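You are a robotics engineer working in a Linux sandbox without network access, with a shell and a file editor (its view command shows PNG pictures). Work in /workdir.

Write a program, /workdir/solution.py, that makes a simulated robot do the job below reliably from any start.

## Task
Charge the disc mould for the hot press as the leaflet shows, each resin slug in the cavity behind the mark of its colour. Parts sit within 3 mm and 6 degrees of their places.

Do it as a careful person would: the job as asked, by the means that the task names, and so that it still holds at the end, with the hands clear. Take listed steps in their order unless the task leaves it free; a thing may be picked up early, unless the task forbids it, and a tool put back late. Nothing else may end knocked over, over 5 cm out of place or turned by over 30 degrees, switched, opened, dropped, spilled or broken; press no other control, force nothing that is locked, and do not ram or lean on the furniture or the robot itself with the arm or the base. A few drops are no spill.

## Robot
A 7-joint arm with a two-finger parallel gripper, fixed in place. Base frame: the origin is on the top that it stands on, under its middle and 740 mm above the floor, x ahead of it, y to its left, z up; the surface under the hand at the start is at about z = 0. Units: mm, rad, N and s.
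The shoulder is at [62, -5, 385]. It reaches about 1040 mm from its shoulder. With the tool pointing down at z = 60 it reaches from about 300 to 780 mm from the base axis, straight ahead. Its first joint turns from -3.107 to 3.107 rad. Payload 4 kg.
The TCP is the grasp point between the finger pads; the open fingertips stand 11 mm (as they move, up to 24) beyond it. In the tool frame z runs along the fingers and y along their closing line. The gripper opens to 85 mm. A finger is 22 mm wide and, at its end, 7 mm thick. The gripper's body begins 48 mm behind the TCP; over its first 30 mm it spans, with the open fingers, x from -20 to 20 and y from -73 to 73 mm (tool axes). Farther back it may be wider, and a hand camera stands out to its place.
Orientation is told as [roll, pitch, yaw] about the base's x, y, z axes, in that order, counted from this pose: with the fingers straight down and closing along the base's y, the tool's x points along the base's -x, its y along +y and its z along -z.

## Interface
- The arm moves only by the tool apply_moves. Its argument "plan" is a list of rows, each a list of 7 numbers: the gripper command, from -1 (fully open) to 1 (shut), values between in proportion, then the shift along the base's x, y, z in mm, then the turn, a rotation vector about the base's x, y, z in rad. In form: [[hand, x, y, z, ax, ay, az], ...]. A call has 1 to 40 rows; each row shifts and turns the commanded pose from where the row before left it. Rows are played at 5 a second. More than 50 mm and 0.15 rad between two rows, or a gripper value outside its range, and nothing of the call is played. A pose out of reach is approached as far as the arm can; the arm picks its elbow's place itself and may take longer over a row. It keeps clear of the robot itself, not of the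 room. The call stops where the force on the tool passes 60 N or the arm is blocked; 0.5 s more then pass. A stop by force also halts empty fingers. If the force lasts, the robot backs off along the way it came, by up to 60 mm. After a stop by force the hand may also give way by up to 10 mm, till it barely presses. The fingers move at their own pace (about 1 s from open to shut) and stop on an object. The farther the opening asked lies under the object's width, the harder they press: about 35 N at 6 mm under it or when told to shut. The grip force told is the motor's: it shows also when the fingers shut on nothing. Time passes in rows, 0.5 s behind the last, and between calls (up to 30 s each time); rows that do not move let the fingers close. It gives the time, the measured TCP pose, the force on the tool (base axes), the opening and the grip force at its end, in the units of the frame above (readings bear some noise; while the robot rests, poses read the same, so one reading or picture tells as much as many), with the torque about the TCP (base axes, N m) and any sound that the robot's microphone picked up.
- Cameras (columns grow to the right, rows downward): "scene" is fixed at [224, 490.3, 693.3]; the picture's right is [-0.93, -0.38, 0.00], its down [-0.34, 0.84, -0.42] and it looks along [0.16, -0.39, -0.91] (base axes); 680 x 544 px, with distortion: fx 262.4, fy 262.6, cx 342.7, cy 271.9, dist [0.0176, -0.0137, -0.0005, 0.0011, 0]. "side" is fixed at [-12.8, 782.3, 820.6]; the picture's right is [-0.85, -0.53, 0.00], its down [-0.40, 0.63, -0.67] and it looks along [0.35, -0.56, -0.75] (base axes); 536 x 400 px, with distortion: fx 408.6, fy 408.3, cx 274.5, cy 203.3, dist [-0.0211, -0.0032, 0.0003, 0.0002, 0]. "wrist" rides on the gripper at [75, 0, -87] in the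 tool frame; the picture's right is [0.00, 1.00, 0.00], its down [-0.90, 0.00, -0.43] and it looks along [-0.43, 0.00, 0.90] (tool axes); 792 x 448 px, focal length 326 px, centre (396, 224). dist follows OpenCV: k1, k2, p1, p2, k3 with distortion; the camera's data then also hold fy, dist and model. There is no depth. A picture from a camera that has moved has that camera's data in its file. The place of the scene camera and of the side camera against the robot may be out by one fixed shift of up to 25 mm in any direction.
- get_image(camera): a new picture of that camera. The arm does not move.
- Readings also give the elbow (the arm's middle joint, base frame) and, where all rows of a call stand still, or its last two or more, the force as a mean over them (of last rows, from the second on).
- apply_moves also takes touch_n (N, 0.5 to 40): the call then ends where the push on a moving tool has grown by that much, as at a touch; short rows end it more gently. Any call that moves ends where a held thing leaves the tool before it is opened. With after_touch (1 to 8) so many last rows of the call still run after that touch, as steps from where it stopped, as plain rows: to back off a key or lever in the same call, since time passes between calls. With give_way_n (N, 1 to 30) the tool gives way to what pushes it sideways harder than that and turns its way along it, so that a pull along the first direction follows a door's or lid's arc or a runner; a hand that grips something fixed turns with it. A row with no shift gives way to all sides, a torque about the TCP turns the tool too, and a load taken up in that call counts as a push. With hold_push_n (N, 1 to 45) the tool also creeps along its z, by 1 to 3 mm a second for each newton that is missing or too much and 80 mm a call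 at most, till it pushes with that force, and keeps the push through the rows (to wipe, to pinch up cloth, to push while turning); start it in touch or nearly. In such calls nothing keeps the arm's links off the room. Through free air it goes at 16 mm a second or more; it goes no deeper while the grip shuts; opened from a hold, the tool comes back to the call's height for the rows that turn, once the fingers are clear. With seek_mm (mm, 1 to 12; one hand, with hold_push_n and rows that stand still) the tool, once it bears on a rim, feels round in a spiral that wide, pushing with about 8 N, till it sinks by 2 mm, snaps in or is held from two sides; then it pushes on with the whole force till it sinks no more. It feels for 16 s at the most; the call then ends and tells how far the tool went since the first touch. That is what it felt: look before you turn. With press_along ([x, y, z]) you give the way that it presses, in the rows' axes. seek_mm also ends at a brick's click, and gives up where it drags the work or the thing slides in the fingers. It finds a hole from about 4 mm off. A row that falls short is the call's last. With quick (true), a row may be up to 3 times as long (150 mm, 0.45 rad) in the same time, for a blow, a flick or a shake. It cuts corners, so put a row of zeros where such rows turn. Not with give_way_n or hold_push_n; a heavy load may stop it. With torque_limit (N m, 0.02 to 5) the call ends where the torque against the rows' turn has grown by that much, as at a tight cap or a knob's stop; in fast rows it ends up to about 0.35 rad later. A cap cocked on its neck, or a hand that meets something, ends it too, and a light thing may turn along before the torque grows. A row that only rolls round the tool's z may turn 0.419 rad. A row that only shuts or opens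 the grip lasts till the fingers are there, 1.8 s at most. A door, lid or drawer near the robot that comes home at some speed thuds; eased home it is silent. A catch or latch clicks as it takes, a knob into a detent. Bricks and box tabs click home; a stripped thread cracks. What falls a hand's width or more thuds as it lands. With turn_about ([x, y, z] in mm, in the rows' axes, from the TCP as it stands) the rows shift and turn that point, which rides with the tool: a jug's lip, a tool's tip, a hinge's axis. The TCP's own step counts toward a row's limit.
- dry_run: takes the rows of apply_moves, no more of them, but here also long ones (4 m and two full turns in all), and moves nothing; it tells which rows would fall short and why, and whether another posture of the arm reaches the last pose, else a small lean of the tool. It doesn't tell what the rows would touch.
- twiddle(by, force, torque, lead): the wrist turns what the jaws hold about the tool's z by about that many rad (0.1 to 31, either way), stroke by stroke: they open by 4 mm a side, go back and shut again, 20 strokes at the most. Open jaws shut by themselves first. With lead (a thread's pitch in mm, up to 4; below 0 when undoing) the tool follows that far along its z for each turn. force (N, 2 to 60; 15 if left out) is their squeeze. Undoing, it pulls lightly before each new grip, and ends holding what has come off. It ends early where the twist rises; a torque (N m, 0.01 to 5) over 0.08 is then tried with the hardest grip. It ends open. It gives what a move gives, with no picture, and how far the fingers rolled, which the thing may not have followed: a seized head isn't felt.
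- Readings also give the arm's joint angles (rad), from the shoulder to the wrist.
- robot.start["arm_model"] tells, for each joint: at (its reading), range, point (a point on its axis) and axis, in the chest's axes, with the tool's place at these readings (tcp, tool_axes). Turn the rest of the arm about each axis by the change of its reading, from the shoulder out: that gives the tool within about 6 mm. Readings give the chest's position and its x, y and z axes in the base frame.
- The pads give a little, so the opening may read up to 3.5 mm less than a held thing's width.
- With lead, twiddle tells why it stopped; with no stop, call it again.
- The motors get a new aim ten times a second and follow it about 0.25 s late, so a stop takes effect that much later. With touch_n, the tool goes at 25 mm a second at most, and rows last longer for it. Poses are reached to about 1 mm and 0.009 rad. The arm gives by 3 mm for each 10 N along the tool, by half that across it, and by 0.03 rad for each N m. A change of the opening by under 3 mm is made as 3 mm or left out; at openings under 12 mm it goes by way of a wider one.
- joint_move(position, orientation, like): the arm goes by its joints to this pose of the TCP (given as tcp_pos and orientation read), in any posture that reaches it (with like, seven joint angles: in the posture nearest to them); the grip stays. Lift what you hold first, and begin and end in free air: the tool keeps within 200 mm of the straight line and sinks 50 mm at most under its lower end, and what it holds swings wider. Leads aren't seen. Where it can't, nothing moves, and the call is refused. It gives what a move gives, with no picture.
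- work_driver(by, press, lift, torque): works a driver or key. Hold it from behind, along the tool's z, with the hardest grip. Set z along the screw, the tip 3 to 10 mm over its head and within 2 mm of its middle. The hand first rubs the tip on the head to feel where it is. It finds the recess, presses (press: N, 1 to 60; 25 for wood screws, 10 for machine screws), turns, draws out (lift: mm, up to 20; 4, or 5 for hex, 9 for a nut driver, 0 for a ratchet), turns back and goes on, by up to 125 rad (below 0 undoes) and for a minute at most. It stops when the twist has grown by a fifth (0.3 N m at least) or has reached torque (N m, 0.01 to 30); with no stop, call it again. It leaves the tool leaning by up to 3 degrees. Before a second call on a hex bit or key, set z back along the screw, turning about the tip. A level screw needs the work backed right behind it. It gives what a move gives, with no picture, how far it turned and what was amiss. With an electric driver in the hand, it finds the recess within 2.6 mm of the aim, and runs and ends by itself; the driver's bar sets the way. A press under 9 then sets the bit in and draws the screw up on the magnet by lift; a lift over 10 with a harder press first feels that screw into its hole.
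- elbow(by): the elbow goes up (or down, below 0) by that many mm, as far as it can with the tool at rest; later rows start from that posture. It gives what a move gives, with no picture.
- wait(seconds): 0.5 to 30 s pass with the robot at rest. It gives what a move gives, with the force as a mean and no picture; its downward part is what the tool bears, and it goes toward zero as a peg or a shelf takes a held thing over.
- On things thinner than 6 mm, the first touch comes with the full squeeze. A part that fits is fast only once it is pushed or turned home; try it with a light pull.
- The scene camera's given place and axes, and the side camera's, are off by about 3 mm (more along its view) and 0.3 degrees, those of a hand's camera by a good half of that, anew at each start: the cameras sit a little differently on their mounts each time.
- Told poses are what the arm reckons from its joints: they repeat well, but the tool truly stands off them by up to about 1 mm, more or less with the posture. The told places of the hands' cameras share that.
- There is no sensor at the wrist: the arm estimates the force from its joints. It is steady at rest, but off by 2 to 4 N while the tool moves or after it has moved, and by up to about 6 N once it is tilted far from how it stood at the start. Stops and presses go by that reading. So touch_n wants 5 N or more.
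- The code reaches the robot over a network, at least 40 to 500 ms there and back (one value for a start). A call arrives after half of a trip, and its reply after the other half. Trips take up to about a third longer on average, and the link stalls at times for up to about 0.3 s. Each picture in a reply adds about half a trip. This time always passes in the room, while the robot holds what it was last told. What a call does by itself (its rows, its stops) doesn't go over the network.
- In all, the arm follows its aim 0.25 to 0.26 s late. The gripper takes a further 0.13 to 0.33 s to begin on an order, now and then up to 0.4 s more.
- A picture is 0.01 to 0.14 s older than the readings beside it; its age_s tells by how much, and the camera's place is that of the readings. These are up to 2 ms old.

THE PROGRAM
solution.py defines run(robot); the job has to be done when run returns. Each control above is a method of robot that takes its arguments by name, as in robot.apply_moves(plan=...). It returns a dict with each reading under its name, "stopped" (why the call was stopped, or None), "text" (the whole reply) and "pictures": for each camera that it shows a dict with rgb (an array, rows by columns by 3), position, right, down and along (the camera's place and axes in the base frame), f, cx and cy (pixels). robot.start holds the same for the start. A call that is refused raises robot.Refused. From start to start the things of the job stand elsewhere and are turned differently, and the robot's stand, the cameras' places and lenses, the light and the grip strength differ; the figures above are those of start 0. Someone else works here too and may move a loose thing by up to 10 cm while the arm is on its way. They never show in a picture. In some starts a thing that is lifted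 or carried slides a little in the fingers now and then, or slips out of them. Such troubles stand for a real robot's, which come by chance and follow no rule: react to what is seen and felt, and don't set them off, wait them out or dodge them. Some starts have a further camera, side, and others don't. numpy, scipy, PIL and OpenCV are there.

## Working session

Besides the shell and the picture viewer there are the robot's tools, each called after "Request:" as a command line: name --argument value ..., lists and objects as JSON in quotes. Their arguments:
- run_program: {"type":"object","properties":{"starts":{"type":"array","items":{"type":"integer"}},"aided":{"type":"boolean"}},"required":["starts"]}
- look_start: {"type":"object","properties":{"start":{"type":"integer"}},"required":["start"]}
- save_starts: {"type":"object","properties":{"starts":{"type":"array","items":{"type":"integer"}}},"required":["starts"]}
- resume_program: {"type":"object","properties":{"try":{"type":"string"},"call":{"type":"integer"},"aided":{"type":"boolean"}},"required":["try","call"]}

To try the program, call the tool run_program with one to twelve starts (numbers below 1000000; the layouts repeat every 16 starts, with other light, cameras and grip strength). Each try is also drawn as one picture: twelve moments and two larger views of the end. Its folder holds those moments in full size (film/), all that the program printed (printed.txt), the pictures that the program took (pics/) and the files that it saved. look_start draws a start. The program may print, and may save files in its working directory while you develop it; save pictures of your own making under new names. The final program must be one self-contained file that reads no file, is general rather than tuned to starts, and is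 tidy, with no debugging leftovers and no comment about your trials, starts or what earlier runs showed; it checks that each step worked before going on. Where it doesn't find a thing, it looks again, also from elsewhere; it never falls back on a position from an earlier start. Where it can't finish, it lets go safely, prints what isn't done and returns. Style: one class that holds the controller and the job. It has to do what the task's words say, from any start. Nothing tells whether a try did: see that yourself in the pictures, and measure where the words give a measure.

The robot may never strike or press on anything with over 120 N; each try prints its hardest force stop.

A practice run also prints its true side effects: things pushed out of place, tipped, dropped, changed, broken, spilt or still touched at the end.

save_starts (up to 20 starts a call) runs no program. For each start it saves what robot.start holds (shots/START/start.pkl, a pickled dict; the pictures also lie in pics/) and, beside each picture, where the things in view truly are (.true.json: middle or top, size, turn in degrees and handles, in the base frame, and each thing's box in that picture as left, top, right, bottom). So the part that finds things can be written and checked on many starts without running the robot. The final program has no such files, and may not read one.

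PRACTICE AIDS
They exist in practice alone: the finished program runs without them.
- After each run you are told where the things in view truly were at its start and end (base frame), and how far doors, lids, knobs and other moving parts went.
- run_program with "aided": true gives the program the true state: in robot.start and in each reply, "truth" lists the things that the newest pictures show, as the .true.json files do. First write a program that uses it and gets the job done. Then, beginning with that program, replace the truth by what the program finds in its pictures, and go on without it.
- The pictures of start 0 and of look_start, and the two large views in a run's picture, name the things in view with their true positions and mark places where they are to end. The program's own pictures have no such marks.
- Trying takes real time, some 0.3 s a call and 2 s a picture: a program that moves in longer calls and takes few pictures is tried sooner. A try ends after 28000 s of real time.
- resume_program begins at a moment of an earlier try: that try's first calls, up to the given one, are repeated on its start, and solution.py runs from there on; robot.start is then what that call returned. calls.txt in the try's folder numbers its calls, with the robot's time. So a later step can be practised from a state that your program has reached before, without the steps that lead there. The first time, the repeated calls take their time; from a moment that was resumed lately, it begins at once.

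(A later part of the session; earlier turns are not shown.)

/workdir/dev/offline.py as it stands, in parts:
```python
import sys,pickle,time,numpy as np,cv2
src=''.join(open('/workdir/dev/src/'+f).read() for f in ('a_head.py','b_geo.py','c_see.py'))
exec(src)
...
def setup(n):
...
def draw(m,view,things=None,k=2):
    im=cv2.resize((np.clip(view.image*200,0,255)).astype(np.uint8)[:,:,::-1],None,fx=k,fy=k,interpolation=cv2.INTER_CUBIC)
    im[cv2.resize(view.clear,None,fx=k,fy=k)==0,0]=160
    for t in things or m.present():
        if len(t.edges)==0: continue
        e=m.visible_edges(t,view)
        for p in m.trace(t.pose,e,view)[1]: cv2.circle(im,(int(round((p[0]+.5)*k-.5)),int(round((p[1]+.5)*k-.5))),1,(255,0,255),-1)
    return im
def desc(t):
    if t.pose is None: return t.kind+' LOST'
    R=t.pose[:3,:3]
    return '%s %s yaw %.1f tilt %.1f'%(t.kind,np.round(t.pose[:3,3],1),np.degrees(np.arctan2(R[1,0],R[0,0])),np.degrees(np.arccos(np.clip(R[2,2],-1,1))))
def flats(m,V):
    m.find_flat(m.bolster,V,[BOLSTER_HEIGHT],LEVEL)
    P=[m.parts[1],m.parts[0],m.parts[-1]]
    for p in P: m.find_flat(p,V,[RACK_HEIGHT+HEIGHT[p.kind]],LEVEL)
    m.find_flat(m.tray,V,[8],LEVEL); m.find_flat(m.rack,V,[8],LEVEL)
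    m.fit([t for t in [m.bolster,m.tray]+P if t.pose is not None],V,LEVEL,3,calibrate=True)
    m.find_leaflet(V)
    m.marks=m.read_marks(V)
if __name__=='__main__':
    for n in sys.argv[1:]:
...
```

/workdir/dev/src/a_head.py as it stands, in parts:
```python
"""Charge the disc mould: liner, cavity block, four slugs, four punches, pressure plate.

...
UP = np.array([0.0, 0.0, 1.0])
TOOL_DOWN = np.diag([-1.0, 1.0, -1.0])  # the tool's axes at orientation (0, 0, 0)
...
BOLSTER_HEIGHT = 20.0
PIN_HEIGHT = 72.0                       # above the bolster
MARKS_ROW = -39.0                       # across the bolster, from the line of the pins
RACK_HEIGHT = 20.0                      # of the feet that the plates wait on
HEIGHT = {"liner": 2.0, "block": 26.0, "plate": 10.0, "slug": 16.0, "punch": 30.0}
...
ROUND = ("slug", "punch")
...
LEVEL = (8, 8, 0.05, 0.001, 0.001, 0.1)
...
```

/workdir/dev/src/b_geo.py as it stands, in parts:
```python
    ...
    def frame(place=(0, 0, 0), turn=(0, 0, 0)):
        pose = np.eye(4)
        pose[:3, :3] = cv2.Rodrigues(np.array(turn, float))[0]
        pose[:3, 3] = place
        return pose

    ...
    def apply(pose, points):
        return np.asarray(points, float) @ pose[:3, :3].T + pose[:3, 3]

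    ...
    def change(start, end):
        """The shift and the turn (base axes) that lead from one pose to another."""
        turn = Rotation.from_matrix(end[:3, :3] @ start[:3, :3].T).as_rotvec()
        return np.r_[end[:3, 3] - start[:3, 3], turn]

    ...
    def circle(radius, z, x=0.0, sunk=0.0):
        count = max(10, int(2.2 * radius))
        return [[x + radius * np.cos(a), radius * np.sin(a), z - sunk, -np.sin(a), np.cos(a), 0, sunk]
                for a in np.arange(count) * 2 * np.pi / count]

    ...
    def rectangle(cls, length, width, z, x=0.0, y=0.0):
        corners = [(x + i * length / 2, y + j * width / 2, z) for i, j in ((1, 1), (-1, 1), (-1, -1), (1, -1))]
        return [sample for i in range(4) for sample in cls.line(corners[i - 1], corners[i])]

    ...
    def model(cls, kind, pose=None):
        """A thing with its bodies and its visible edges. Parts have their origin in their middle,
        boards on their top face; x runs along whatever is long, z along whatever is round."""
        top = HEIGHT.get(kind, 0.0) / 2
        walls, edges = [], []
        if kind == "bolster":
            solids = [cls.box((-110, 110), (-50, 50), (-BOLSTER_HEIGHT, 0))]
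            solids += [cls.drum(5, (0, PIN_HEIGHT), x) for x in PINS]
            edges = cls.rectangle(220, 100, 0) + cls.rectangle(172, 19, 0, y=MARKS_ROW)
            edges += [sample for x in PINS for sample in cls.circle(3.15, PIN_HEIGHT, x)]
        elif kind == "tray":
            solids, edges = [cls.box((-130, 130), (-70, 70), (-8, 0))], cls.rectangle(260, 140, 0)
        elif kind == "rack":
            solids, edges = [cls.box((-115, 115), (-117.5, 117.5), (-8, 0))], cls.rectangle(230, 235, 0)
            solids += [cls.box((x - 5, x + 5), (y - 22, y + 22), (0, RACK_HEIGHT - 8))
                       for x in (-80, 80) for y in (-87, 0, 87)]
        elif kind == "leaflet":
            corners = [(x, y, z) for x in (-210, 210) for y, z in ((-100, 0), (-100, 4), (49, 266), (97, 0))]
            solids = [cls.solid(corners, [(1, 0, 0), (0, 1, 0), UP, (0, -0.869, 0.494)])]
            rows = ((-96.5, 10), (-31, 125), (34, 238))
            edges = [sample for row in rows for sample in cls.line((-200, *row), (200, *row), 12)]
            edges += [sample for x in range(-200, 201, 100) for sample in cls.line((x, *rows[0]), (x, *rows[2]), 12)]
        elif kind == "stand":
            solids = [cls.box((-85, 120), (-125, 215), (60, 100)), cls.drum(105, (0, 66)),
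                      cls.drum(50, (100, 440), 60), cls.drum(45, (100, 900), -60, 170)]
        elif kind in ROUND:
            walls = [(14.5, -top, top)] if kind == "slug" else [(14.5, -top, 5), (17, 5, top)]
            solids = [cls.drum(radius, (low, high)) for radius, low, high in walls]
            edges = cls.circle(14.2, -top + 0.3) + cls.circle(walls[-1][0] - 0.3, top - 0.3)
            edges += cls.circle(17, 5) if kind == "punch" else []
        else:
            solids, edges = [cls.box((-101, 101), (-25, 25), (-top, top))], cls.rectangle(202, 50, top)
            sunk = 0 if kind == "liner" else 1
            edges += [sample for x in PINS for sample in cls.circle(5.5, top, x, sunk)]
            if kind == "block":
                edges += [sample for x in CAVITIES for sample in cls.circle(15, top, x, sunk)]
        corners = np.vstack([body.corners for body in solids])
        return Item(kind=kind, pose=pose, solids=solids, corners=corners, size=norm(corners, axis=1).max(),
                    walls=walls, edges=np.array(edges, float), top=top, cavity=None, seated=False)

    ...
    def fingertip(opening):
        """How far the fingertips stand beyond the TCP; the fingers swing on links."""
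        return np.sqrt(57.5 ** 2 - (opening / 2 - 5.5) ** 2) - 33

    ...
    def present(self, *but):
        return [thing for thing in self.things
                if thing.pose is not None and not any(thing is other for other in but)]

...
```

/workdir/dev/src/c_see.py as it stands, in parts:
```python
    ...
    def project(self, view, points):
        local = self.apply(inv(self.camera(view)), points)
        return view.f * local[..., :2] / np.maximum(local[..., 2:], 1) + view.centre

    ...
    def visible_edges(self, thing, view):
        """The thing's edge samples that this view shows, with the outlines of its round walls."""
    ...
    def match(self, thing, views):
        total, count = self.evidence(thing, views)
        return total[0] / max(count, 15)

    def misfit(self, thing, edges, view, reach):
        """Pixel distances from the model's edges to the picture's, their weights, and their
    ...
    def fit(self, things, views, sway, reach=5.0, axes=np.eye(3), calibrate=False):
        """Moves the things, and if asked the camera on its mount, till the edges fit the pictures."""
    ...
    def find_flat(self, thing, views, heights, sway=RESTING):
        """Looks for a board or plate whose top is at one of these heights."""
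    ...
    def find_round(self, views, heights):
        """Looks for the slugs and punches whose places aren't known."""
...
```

View /tmp/a.png

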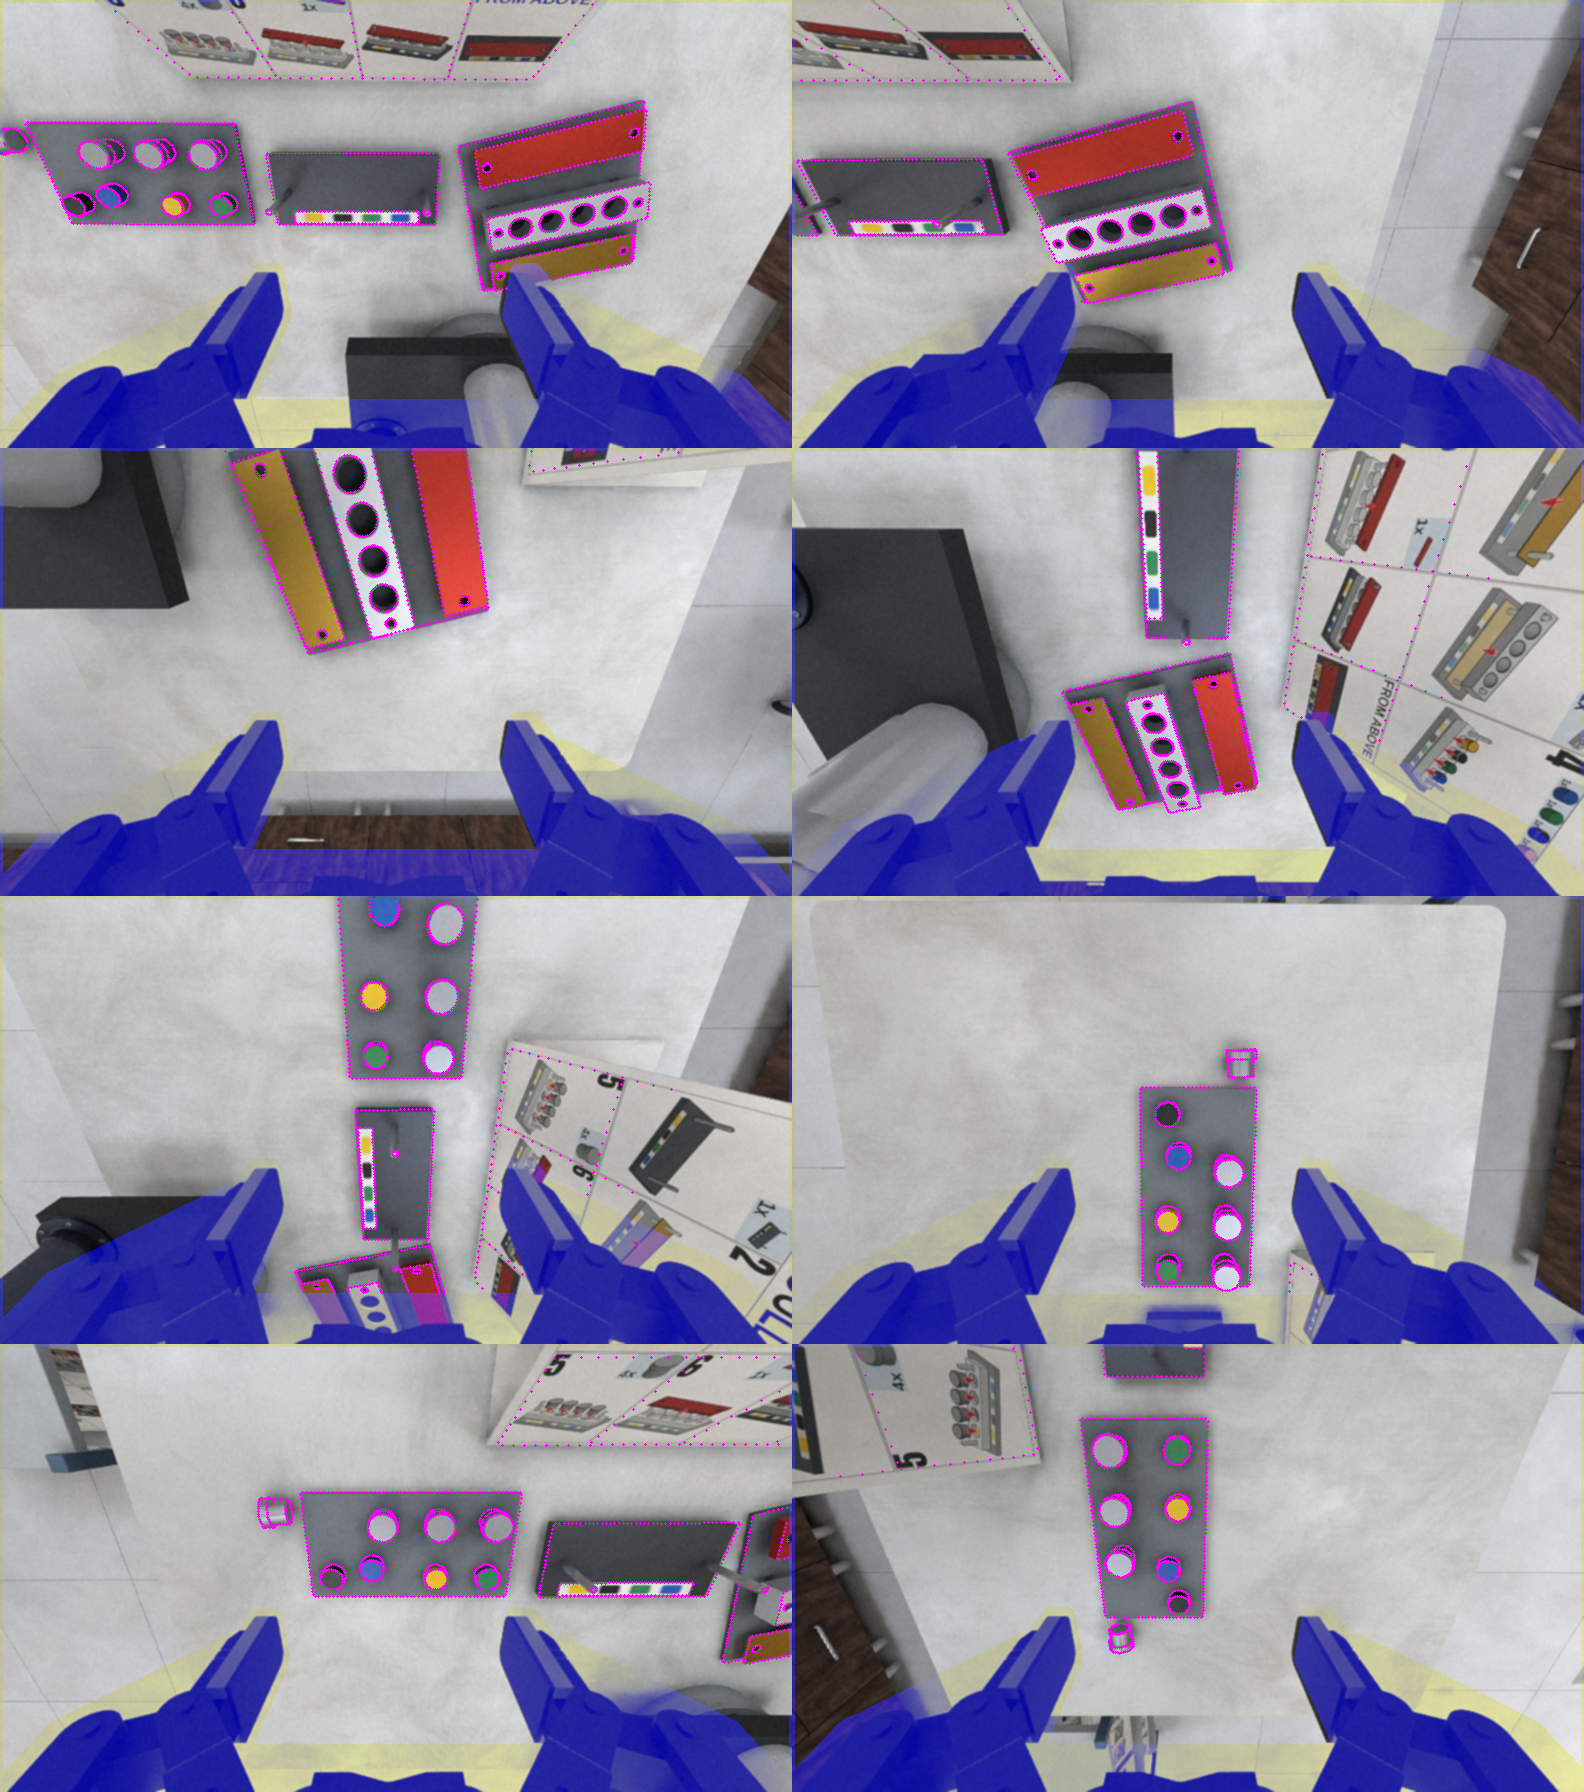

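```bash
cd /workdir; cat > dev/dims.py <<'E'
import sys; sys.path.insert(0,'/workdir/dev')
from offline import *
def init(m,d,skipmoved=True):
    T={}
    for t in d['truth']: T.setdefault(t['name'],[]).append(t)
    def put(th,name,z):
        t=T[name][0]; th.pose=m.frame((*t['centre'][:2],z),np.radians(t['yaw'])*UP)
    put(m.bolster,'mould bolster',BOLSTER_HEIGHT); put(m.tray,'charge board',8); put(m.rack,'plate board',8); put(m.leaflet,'disc mould leaflet',0)
    put(m.parts[0],'brass liner plate',21); put(m.parts[1],'cavity block',33); put(m.parts[-1],'pressure plate',25)
    i=2
    for nm in T:
        if 'slug' in nm:
            t=T[nm][0]
            if t['tilt']==0 and len(T[nm])==1: m.parts[i].pose=m.frame(t['centre'])
            i+=1
    for t in T['mould punch'][:4]:
        if t['tilt']==0: m.parts[i].pose=m.frame(t['centre'])
        i+=1
def groups(t,e):
    x,y,z,dx,dy,dz,s=e.T; G={}
    X=np.array([1.,0,0]);Y=np.array([0,1.,0]); o=np.ones((len(e),1))
    def add(n,mask,vec): G[t.kind+'.'+n]=mask[:,None]*vec
    rad=np.c_[dy,-dx,0*dx]
    if t.kind=='bolster':
        out=(abs(abs(x)-110)<.01)|(abs(abs(y)-50)<.01); pin=z>10; strip=~out&~pin
        add('z',~pin,o*UP); add('L',out&(abs(dy)>.9),np.sign(x)[:,None]*X); add('W',out&(abs(dx)>.9),np.sign(y)[:,None]*Y)
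        add('sL',strip&(abs(dy)>.9),np.sign(x)[:,None]*X); add('sfront',strip&(abs(dx)>.9)&(y<MARKS_ROW),o*Y); add('sback',strip&(abs(dx)>.9)&(y>MARKS_ROW),o*Y)
        add('pinx',pin,np.sign(x)[:,None]*X); add('piny',pin,o*Y); add('pinz',pin,o*UP); add('pinr',pin,rad)
    elif t.kind in('tray','rack'):
        add('L',abs(dy)>.9,np.sign(x)[:,None]*X); add('W',abs(dx)>.9,np.sign(y)[:,None]*Y); add('z',x==x,o*UP)
    elif t.kind in ROUND:
        c=abs(dz)<.1
        add('topr',c&(z>t.top-2),rad); add('topz',c&(z>t.top-2),o*UP); add('botr',c&(z<2-t.top),rad)
        add('wall',~c&(z<5),np.c_[x,y,0*x]/14.5)
        if t.kind=='punch': add('midz',c&(abs(z-5)<3),o*UP); add('midr',c&(abs(z-5)<3),rad); add('hwall',~c&(z>5),np.c_[x,y,0*x]/17)
    else:
        out=(abs(abs(x)-101)<.01)|(abs(abs(y)-25)<.01); pin=~out&(abs(x)>80); cav=~out&~pin
        add('L',out&(abs(dy)>.9),np.sign(x)[:,None]*X); add('W',out&(abs(dx)>.9),np.sign(y)[:,None]*Y)
        add('pinx',pin,np.sign(x)[:,None]*X); add('pinr',pin,rad); add('pinz',pin,o*UP)
        if t.kind=='block': add('cavr',cav,rad); add('cavz',cav,o*UP); add('cavx',cav,np.round(x/40+.5)[:,None]*X-.5*X)
        else: add('z',x==x,o*UP)
    return G
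res={}
for n in range(16,32):
    m,views,d=setup(n); init(m,d); V=views
    th=[t for t in m.present() if t.kind not in('stand','leaflet')]
    m.fit(th,V,LEVEL,4,calibrate=True)
    rows=[];names={}
    for i,t in enumerate(th):
        for v in V:
            e=m.visible_edges(t,v)
            if len(e)==0: continue
            err,w,J,Jm=m.misfit(t,e,v,2.5)
            G={k:((g@t.pose[:3,:3].T)*J[:,:3]).sum(1) for k,g in groups(t,e).items()}
            G.update({f'_{i}x':J[:,0],f'_{i}y':J[:,1],f'_{i}r':J[:,5]/100}); G.update({f'_m{k}':Jm[:,k]/(1 if k<3 else 300) for k in range(6)})
            G.update({f'_v{id(v)}{k}':Jm[:,k]*.1 for k in range(3)})
            for k in G: names.setdefault(k,len(names))
            rows.append((err,w,G))
    A=np.zeros((len(names),)*2); b=np.zeros(len(names))
    for err,w,G in rows:
        ix=[names[k] for k in G]; J=np.array(list(G.values())).T; A[np.ix_(ix,ix)]+=J.T*w@J; b[ix]+=J.T@(w*err)
    x=np.linalg.solve(A+.1*np.eye(len(b)),b)
    for k,i in names.items():
        if k[0]!='_': res.setdefault(k,[]).append(x[i])
    print(n,np.round(m.change(np.eye(4),m.mount)*[1,1,1,57.3,57.3,57.3],2))
print('; '.join('%s %.2f±%.2f'%(k,np.median(v),np.std(v)) for k,v in sorted(res.items())))
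E
python dev/dims.py
```

```text
16 [ 1.37  0.93 -3.72  0.2   0.2   0.02]
17 [-0.45  0.31 -1.64 -0.18  0.33 -0.11]
18 [ 1.19  1.73 -1.81 -0.01 -0.04  0.2 ]
19 [-0.69  1.84  1.74 -0.06 -0.03  0.16]
20 [ 0.09 -1.05  0.36 -0.24  0.31  0.11]
21 [-1.41 -1.22  0.68 -0.03  0.04  0.16]
22 [ 0.09  0.4  -0.08 -0.04 -0.17  0.26]
23 [ 2.07 -0.36  0.51  0.04  0.07 -0.03]
24 [ 1.84  0.33 -2.89 -0.11  0.01 -0.21]
25 [ 1.15  0.83  0.26 -0.26  0.04  0.14]
26 [ 1.28  0.57 -0.05 -0.09  0.05  0.12]
27 [-0.81  1.46 -0.16  0.02  0.22  0.04]
28 [ 0.16  0.54 -1.95 -0.17  0.28 -0.18]
29 [ 2.49  0.13 -1.27  0.04 -0.05 -0.04]
30 [-1.89 -1.74  0.11 -0.06  0.16  0.04]
31 [ 1.07 -2.57  3.73 -0.24  0.01 -0.12]
block.L 0.09±0.08; block.W 0.24±0.10; block.cavr 0.10±0.11; block.cavx -0.00±0.03; block.cavz -0.35±0.13; block.pinr -0.10±0.13; block.pinx -0.03±0.07; block.pinz -0.37±0.15; bolster.L -0.05±0.17; bolster.W -0.11±0.15; bolster.pinr -0.12±0.05; bolster.pinx -0.06±0.11; bolster.piny 0.07±0.15; bolster.pinz -0.38±0.14; bolster.sL -0.38±0.21; bolster.sback 0.55±0.28; bolster.sfront 0.87±0.44; bolster.z -1.06±0.37; liner.L 0.13±0.12; liner.W 0.08±0.08; liner.pinr -0.38±0.18; liner.pinx -0.03±0.07; liner.pinz 0.21±0.14; liner.z -0.80±0.18; plate.L 0.00±0.10; plate.W 0.04±0.09; plate.pinr 0.16±0.10; plate.pinx -0.07±0.08; plate.pinz 0.17±0.30; plate.z -0.65±0.30; punch.botr 0.33±0.08; punch.hwall -0.34±0.16; punch.midr -0.21±0.12; punch.midz -0.55±0.25; punch.topr -0.16±0.08; punch.topz -0.63±0.13; punch.wall 0.09±0.06; rack.L -0.15±0.12; rack.W 0.16±0.11; rack.z -0.91±0.29; slug.botr -0.15±0.08; slug.topr 0.08±0.03; slug.topz -0.65±0.11; slug.wall -0.24±0.05; tray.L -0.04±0.19; tray.W -0.04±0.08; tray.z -0.87±0.30
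```

```bash
cd /workdir; python - <<'E'
import re
p='dev/src/b_geo.py'; s=open(p).read()
s=s.replace("cls.rectangle(172, 19, 0, y=MARKS_ROW)","cls.rectangle(171.3, 18.8, 0, y=MARKS_ROW)").replace("cls.circle(3.15,","cls.circle(3.05,")
s=s.replace('[(14.5, -top, top)] if kind == "slug" else [(14.5, -top, 5), (17, 5, top)]','[(14.4, -top, top)] if kind == "slug" else [(14.5, -top, 5), (16.8, 5, top)]')
s=s.replace("cls.circle(14.2, -top + 0.3) + cls.circle(walls[-1][0] - 0.3, top - 0.3)","cls.circle(14.3, 0.3 - top) + cls.circle(walls[-1][0] - 0.2, top - 0.3)").replace("cls.circle(17, 5) if","cls.circle(16.8, 5) if")
s=s.replace("""            sunk = 0 if kind == "liner" else 1
""","").replace("cls.circle(5.5, top, x, sunk)","cls.circle(5.4, top, x, 0.5)").replace("cls.circle(15, top, x, sunk)","cls.circle(15.1, top, x, 1.0)")
open(p,'w').write(s)
p='dev/src/a_head.py'; s=open(p).read(); s=s.replace("MARKS_ROW = -39.0","MARKS_ROW = -38.4"); open(p,'w').write(s)
p='dev/offline.py'; s=open(p).read()
s=s.replace("    m.fit([t for t in [m.bolster,m.tray]+P if t.pose is not None],V,LEVEL,3,calibrate=True)","    for r in (6,4): m.fit([t for t in [m.bolster,m.tray]+P if t.pose is not None],V,LEVEL,r,calibrate=True)")
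s=s[:s.index("if __name__")]+'''
KEY=dict(bolster='bolster',tray='charge',rack='plate board',leaflet='leaflet',liner='liner',block='block',slug='slug',punch='punch',plate='pressure')
def err(m,t,truth,V):
    if t.pose is None: return t.kind+' LOST!!!!!'
    c=[x for x in truth if KEY[t.kind] in x['name']]; x=min(c,key=lambda x:norm(np.array(x['centre'][:2])-t.pose[:2,3]))
    e=t.pose[:3,3]-x['centre']; tilt=np.degrees(np.arccos(np.clip(t.pose[2,2],-1,1)))
    if t.kind not in HEIGHT: e[2]=0
    return '%s%s %.1f%s q%.2f'%(x['name'][:3] if t.kind=='slug' else t.kind[:3],t.cavity if t.kind=='slug' else '',norm(e),' t%d/%d'%(tilt,x['tilt']) if tilt>4 or x['tilt'] else '',m.match(t,V))
if __name__=='__main__':
    for n in sys.argv[1:]:
        m,views,d=setup(int(n)); V=views[:8]; t0=time.time()
        flats(m,V); t1=time.time()
        pickle.dump(([t.pose for t in m.things],m.mount,m.marks),open(f'/tmp/flat{n}.pkl','wb'))
        m.find_round(V,[16,24,32,40]); t2=time.time()
        print(n,'%.0f+%.0fs'%(t1-t0,t2-t1),'|'.join(err(m,t,d['truth'],V) for t in m.things[1:]),flush=True)
'''
open(p,'w').write(s)
E
export OMP_NUM_THREADS=1 OPENBLAS_NUM_THREADS=1; (python dev/offline.py 16 17 18 19 20 21 22 23 > /tmp/o1 2>&1 & python dev/offline.py 24 25 26 27 28 29 30 31 > /tmp/o2 2>&1; wait); cat /tmp/o1 /tmp/o2
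```

```text
16 19+4s bol 0.1 q0.74|tra 0.2 q0.83|rac 3.0 q0.59|lea 3.3 q0.41|lin 0.2 q0.86|blo 0.8 q0.94|yel0 0.8 q0.88|bla1 1.1 q0.80|gre2 1.2 q0.66|blu3 0.8 q0.80|pun 0.3 q0.69|pun 0.4 q0.65|pun 0.2 q0.70|pun 0.8 t85/83 q0.48|pla 0.5 q0.87
17 19+4s bol 1.2 q0.79|tra 1.5 q0.84|rac 7.1 q0.60|lea 1.7 q0.48|lin 0.7 q0.86|blo 0.9 q0.95|yel0 1.9 t4/0 q0.90|bla1 1.9 q0.84|gre2 1.5 q0.73|blu3 1.8 q0.83|pun 1.3 q0.72|pun 1.4 q0.71|pun 1.9 q0.57|pun 1.8 t84/83 q0.53|pla 0.9 q0.90
18 18+6s bol 0.2 q0.83|tra 0.7 q0.87|rac 2.6 q0.57|lea 3.1 q0.52|lin 0.7 q0.91|blo 0.9 q0.96|yel0 0.9 q0.92|bla1 1.2 q0.86|gre2 0.7 q0.77|blu3 0.9 q0.86|pun 0.7 q0.74|pun 0.6 q0.73|pun 0.8 q0.62|punch LOST!!!!!|pla 0.7 q0.91
19 19+6s bol 6.8 q0.62|tray LOST!!!!!|rac 5.4 q0.67|lea 6.7 q0.44|lin 5.7 q0.75|blo 6.0 q0.67|yel0 7.9 t9/0 q0.54|bla1 5.8 q0.52|slug LOST!!!!!|blu3 8.6 q0.53|pun 5.9 q0.40|punch LOST!!!!!|punch LOST!!!!!|punch LOST!!!!!|pla 6.6 q0.77
20 17+3s bol 1.0 q0.73|tra 1.4 q0.80|rac 2.9 q0.71|lea 3.1 q0.42|lin 0.5 q0.87|blo 0.7 q0.95|yel0 1.7 t4/0 q0.89|bla1 2.7 q0.78|gre2 1.8 q0.69|blu3 1.8 q0.83|pun 0.9 q0.73|pun 1.2 q0.74|pun 2.1 q0.60|pun 4.3 t7/21 q0.50|pla 0.7 q0.89
21 18+7s bol 1.0 q0.77|tra 1.5 q0.87|rac 0.7 q0.81|lea 2.6 q0.59|lin 1.4 q0.88|blo 0.8 q0.95|yel0 1.1 q0.90|bla1 1.3 t4/0 q0.83|gre2 1.2 q0.72|blu3 1.6 q0.83|pun 1.2 q0.71|pun 1.2 q0.69|pun 2.1 q0.62|punch LOST!!!!!|pla 1.0 q0.90
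22 18+4s bol 0.8 q0.80|tra 0.9 q0.86|rac 5.3 q0.64|lea 4.5 q0.46|lin 0.6 q0.87|blo 0.7 q0.95|yel0 1.0 q0.90|bla1 1.3 q0.78|gre2 1.8 q0.73|blu3 1.3 q0.83|pun 0.9 q0.73|pun 0.9 q0.72|pun 1.1 q0.64|pun 1.7 q0.56|pla 0.2 q0.88
23 18+4s bol 0.6 q0.80|tra 0.1 q0.86|rac 3.0 q0.77|lea 1.2 q0.50|lin 0.7 q0.90|blo 0.6 q0.96|yel0 1.4 t5/0 q0.91|bla1 1.1 q0.81|gre2 1.5 q0.78|blu3 1.1 q0.86|pun 0.3 q0.77|pun 0.4 q0.76|pun 1.6 q0.55|pun 2.9 q0.64|pla 0.6 q0.93
24 19+4s bol 0.5 q0.71|tra 4.4 q0.68|rac 4.1 q0.63|lea 1.6 q0.39|lin 1.1 q0.82|blo 0.9 q0.93|yel0 1.5 q0.89|bla1 2.8 t5/0 q0.84|gre2 1.1 q0.68|blu3 1.9 q0.80|pun 2.1 q0.75|pun 1.5 q0.74|pun 1.9 q0.47|pun 2.4 q0.50|pla 1.6 q0.85
25 19+4s bol 1.3 q0.85|tra 1.1 q0.86|rac 6.9 q0.63|lea 4.5 q0.59|lin 1.1 q0.94|blo 0.9 q0.97|yel0 1.2 q0.92|bla1 2.7 t8/30 q0.73|gre2 1.0 q0.82|blu3 0.7 q0.90|pun 0.5 q0.77|pun 0.7 q0.74|pun 1.0 q0.76|pun 1.8 q0.68|pla 0.9 q0.94
26 19+4s bol 0.9 q0.77|tra 0.5 q0.80|rac 3.1 q0.66|lea 4.6 q0.50|lin 0.7 q0.87|blo 0.1 q0.94|yel0 1.1 t4/0 q0.89|bla1 5.6 t17/26 q0.83|gre2 0.5 q0.71|blu3 0.8 q0.82|pun 0.6 q0.73|pun 0.9 q0.70|pun 0.8 q0.65|pun 1.9 t175/0 q0.48|pla 0.4 q0.89
27 20+4s bol 0.8 q0.78|tra 0.8 q0.80|rac 3.3 q0.59|lea 1.5 q0.57|lin 0.9 q0.89|blo 0.9 q0.95|yel0 0.8 q0.88|bla1 1.0 q0.80|gre2 1.2 q0.70|blu3 0.9 q0.82|pun 1.0 q0.67|pun 0.9 q0.63|pun 2.3 t4/0 q0.54|pun 1.1 q0.60|pla 0.9 q0.87
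Traceback (most recent call last):
  File "/workdir/dev/offline.py", line 48, in <module>
    flats(m,V); t1=time.time()
    ~~~~~^^^^^
  File "/workdir/dev/offline.py", line 35, in flats
    m.find_leaflet(V)
    ~~~~~~~~~~~~~~^^^
  File "<string>", line 440, in find_leaflet
ValueError: matmul: Input operand 0 does not have enough dimensions (has 0, gufunc core with signature (n?,k),(k,m?)->(n?,m?) requires 1)
```

```bash
cd /workdir; cat > /tmp/t.py <<'E'
import sys; sys.path.insert(0,'/workdir/dev')
from offline import *
for n in (19,28):
    m,views,d=setup(n); V=views[:8]
    print([round(v.faint,3) for v in V])
    of=m.fit
    def fit(th,*a,**k):
        of(th,*a,**k); print('  ',[desc(t)+' %.2f'%m.match(t,V) for t in th],np.round(m.change(np.eye(4),m.mount)*[1,1,1,57.3,57.3,57.3],2))
    m.fit=fit
    m.find_flat(m.bolster,V,[20],LEVEL); m.find_flat(m.parts[1],V,[46],LEVEL)
    m.fit([t for t in (m.bolster,m.parts[1]) if t.pose is not None],V,LEVEL,6,calibrate=True)
    m.fit([t for t in (m.bolster,m.parts[1]) if t.pose is not None],V,LEVEL,6,calibrate=True)
    print([ (t['name'],t['centre']) for t in d['truth'] if 'bol' in t['name'] or 'block' in t['name']])
    if n==19: cv2.imwrite('/tmp/a.png',np.vstack([np.hstack([draw(m,V[i],k=1) for i in (j,j+1)]) for j in (0,2,4,6)]))
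E
python /tmp/t.py
```

```text
[np.float32(0.02), np.float32(0.02), np.float32(0.018), np.float32(0.02), np.float32(0.021), np.float32(0.017), np.float32(0.018), np.float32(0.018)]
   ['bolster [334.8 246.4  20. ] yaw -90.0 tilt 0.0 0.58'] [ 0.  0.  0. -0.  0.  0.]
   ['bolster [330.1   9.8  20. ] yaw 89.8 tilt 0.0 0.45'] [ 0.  0.  0. -0.  0.  0.]
   ['bolster [334.6 269.9  20. ] yaw -89.8 tilt 0.0 0.44'] [ 0.  0. -0. -0.  0.  0.]
   ['bolster [382.   1.  20.] yaw 90.1 tilt 0.0 0.41'] [ 0.  0. -0. -0.  0.  0.]
   ['bolster [330.1 -15.   20. ] yaw 89.9 tilt 0.0 0.43'] [ 0.  0.  0. -0.  0.  0.]
   ['block [318.5  -4.5  33. ] yaw 90.0 tilt 0.0 0.59'] [ 0.  0.  0. -0.  0.  0.]
   ['block [318.6  34.7  33. ] yaw 90.0 tilt 0.0 0.43'] [ 0.  0.  0. -0.  0.  0.]
   ['block [316.8 -36.3  33. ] yaw 89.4 tilt 0.0 0.42'] [ 0.  0.  0. -0.  0.  0.]
   ['block [317.8  73.9  33. ] yaw 92.1 tilt 0.0 0.28'] [ 0.  0.  0. -0.  0.  0.]
   ['block [315.6 -76.1  33. ] yaw 89.5 tilt 0.0 0.27'] [ 0.  0.  0. -0.  0.  0.]
   ['bolster [333.4 245.1  20. ] yaw -90.1 tilt 0.0 0.62', 'block [317.5  -6.3  33. ] yaw 89.7 tilt 0.0 0.69'] [ 2.73 -0.9   2.54 -0.34 -0.24  0.15]
   ['bolster [333.4 245.   20. ] yaw -90.1 tilt 0.1 0.62', 'block [317.5  -6.3  33. ] yaw 89.7 tilt 0.0 0.69'] [ 2.82 -0.81  2.52 -0.33 -0.25  0.15]
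[('mould bolster', [330.0, 250.0, 46.0]), ('cavity block', [315.0, -2.0, 33.0])]
[np.float32(0.018), np.float32(0.019), np.float32(0.018), np.float32(0.02), np.float32(0.018), np.float32(0.016), np.float32(0.015), np.float32(0.016)]
   ['bolster [ 322.3 -150.1   20. ] yaw 96.4 tilt 0.0 0.49'] [-0. -0.  0.  0. -0. -0.]
   ['bolster [284.5 103.8  20. ] yaw -89.9 tilt 0.0 0.49'] [-0.  0. -0. -0.  0. -0.]
   ['bolster [ 270. -156.   20.] yaw 96.5 tilt 0.0 0.46'] [-0.  0. -0. -0. -0. -0.]
   ['bolster [ 319.7 -125.8   20. ] yaw 96.5 tilt 0.0 0.41'] [-0.  0. -0. -0. -0. -0.]
   ['bolster [284.4 129.7  20. ] yaw -89.9 tilt 0.0 0.41'] [-0.  0. -0. -0. -0. -0.]
   ['block [ 259.9 -160.    33. ] yaw 94.9 tilt 0.0 0.50'] [ 0.  0. -0. -0.  0. -0.]
   ['block [ 257.1 -119.1   33. ] yaw 96.7 tilt 0.0 0.37'] [ 0.  0. -0. -0.  0. -0.]
   ['block [ 263.8 -196.8   33. ] yaw 94.8 tilt 0.0 0.35'] [ 0.  0. -0. -0.  0.  0.]
   ['block [253.1 -80.7  33. ] yaw 96.6 tilt 0.0 0.24'] [ 0.  0. -0. -0.  0.  0.]
   ['block [ 269.  -233.6   33. ] yaw 95.2 tilt 0.0 0.24'] [ 0.  0. -0. -0.  0.  0.]
   ['block [ 259.7 -163.1   33. ] yaw 97.0 tilt 0.0 0.96'] [ 0.02 -0.12 -3.31 -0.35  0.43 -0.29]
   ['block [ 259.7 -163.1   33. ] yaw 97.0 tilt 0.1 0.96'] [-0.   -0.16 -3.3  -0.35  0.43 -0.29]
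[('mould bolster', [280.0, 100.0, 46.0]), ('cavity block', [258.0, -164.0, 33.0])]
```

View /tmp/a.png

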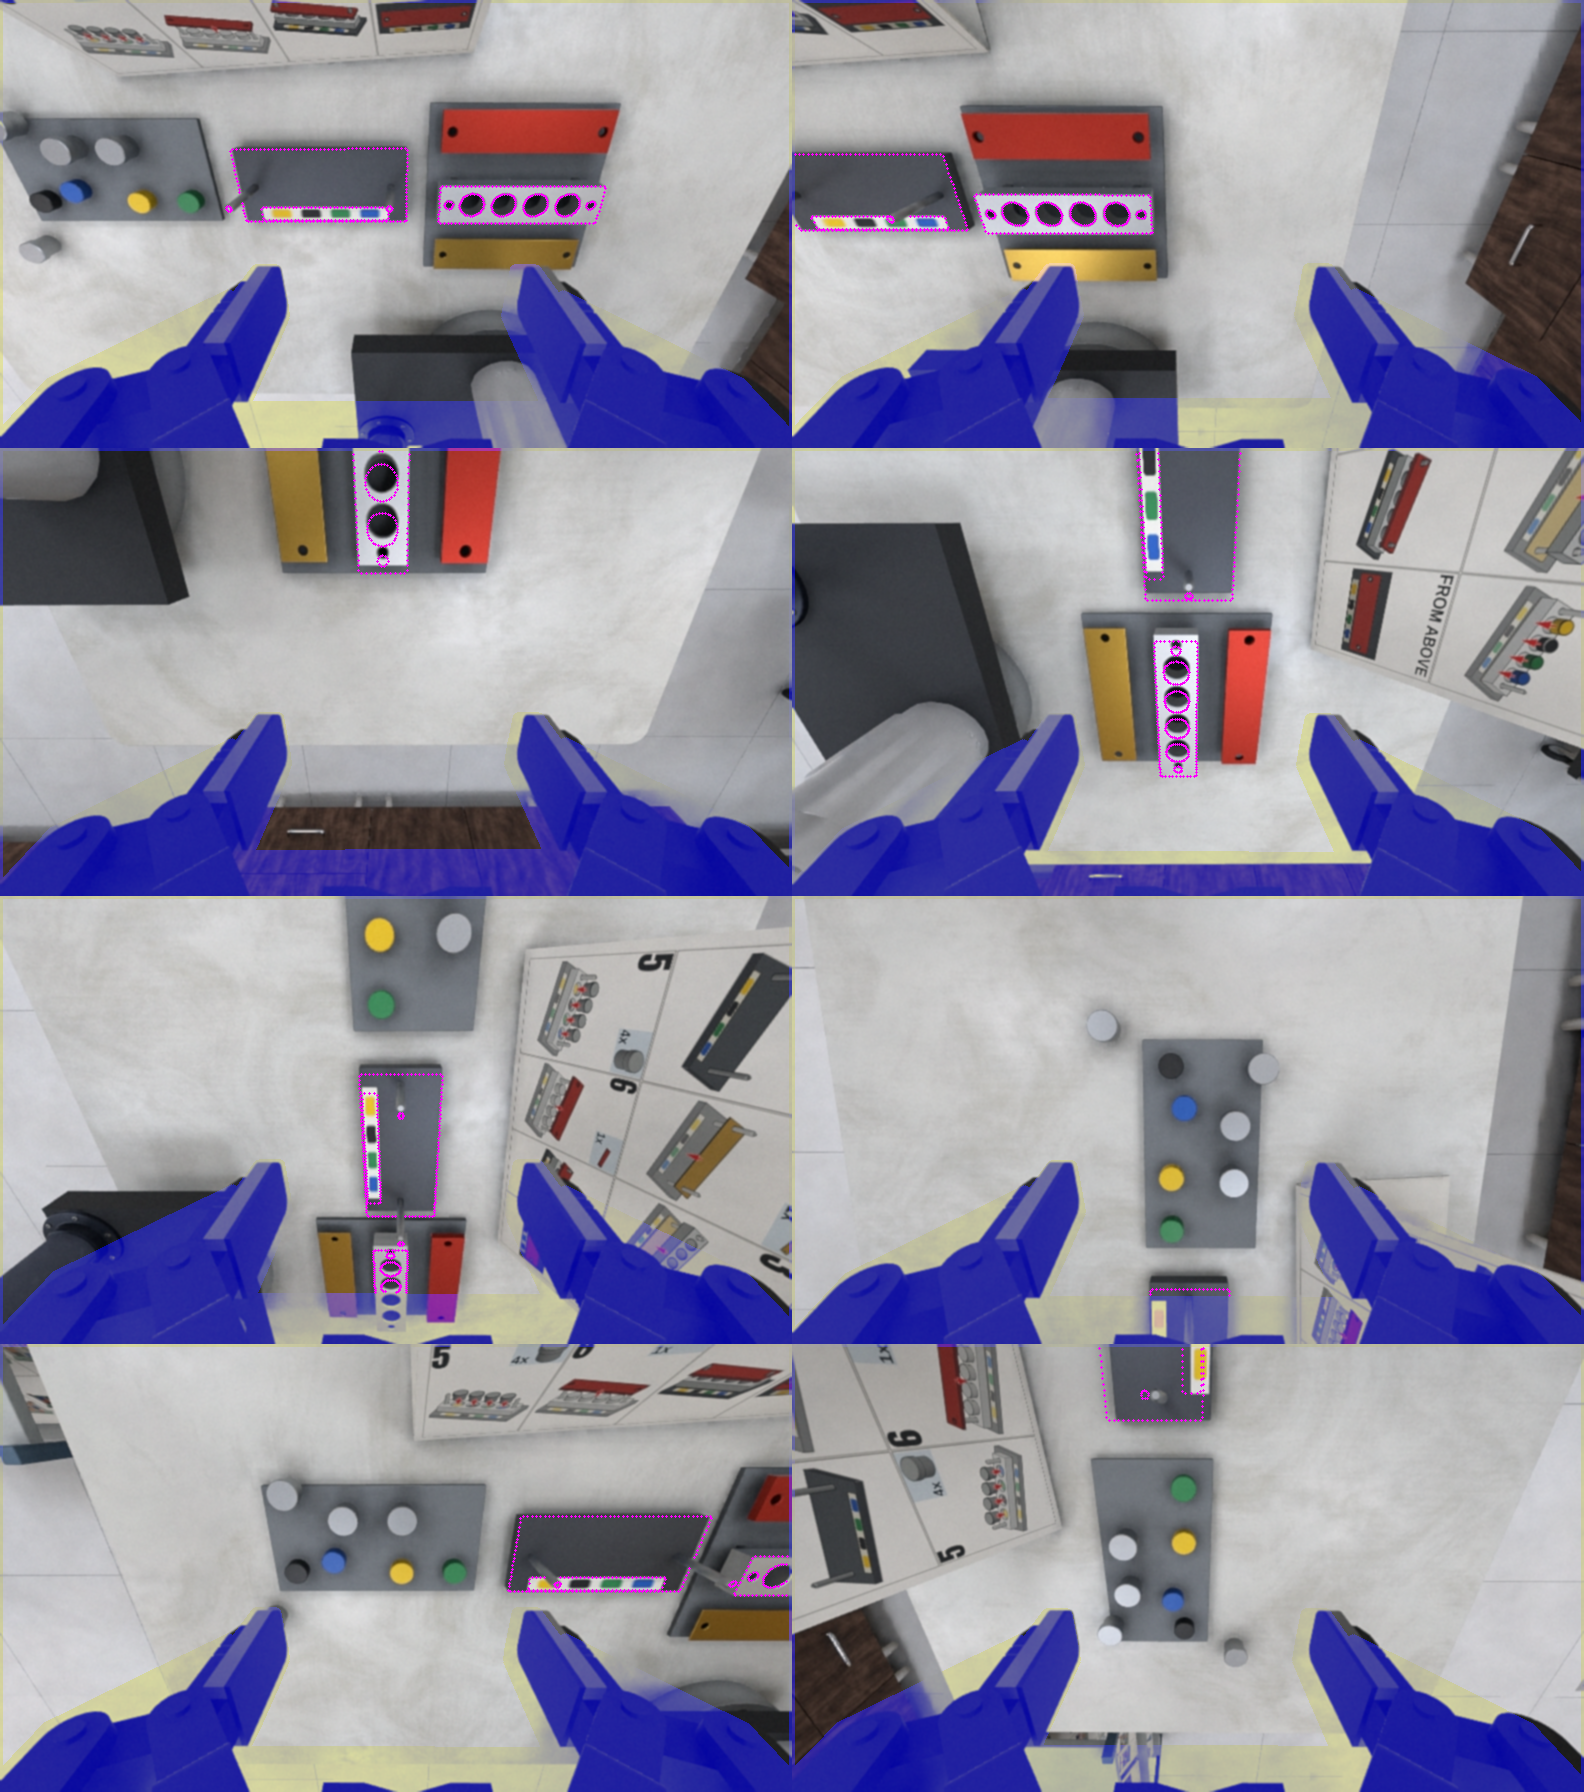

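```bash
cd /workdir; cat > /tmp/t.py <<'E'
import sys; sys.path.insert(0,'/workdir/dev')
from offline import *
exec(open('/workdir/dev/dims.py').read().split('def groups')[0])
out=[]
for n in (18,19,28):
  m,views,d=setup(n); init(m,d)
  th=[t for t in m.present() if t.kind not in('stand','leaflet')]
  m.fit(th,views,LEVEL,6,calibrate=True);m.fit(th,views,LEVEL,4,calibrate=True)
  print(np.round(m.change(np.eye(4),m.mount)*[1,1,1,57.3,57.3,57.3],2),[v['width'] for v in d['views']])
  row=[]
  for k in (5,9):
    v=views[k]; dv=d['views'][k]; T=np.eye(4); T[:3,:3]=Rotation.from_euler('xyz',dv['ori']).as_matrix()@TOOL_DOWN; T[:3,3]=dv['tcp']
    if n==18: print(np.round(inv(T)@v.told,4))
    K=5; im=cv2.resize(((v.rgb/255.)**.6*255).astype(np.uint8)[:,:,::-1],None,fx=K,fy=K,interpolation=cv2.INTER_CUBIC)
    a=42.5 if k==5 else 25; z=m.fingertip(2*a)
    for s in (-1,1):
        for x,y,zz in product((-11,11),(a,a+7),(z,z-37.5)):
            p=m.project(v,m.apply(T,[(x,s*y,zz)]))[0]; cv2.circle(im,(int((p[0]+.5)*K),int((p[1]+.5)*K)),3,(255,0,255),-1)
    u=(200,500) if k==5 else (255,440)
    row+=[im[245*K:365*K,x*K:(x+95)*K] for x in u]
  out.append(np.hstack(row))
cv2.imwrite('/tmp/a.png',np.vstack(out))
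E
python /tmp/t.py
```

```text
[ 1.25  1.59 -1.74 -0.03 -0.05  0.2 ] [85.2, 85.2, 85.2, 85.2, 85.2, 85.2, 85.2, 85.2, 50.4, 50.4, 50.4, 50.4, 50.4, 50.4]
[[-1.50000e-03 -9.05700e-01 -4.23900e-01  7.33042e+01]
 [ 1.00000e+00  1.00000e-03 -5.50000e-03  1.80990e+00]
 [ 5.40000e-03 -4.23900e-01  9.05700e-01 -8.81895e+01]
 [ 0.00000e+00  0.00000e+00  0.00000e+00  1.00000e+00]]
[[ 8.00000e-04 -9.02800e-01 -4.30100e-01  7.46056e+01]
 [ 1.00000e+00  1.00000e-03 -4.00000e-04  2.66100e-01]
 [ 7.00000e-04 -4.30000e-01  9.02900e-01 -8.77007e+01]
 [ 0.00000e+00  0.00000e+00  0.00000e+00  1.00000e+00]]
[-1.    3.07  3.05 -0.35 -0.28  0.11] [85.2, 85.2, 85.2, 85.2, 85.2, 85.2, 85.2, 85.2, 50.5, 50.5, 50.5, 50.5, 50.5, 50.5]
[-0.14 -0.85 -2.22 -0.38  0.42 -0.19] [85.2, 85.2, 85.2, 85.2, 85.2, 85.2, 85.2, 85.2, 50.4, 50.4, 50.4, 50.4, 50.4, 50.4]
```

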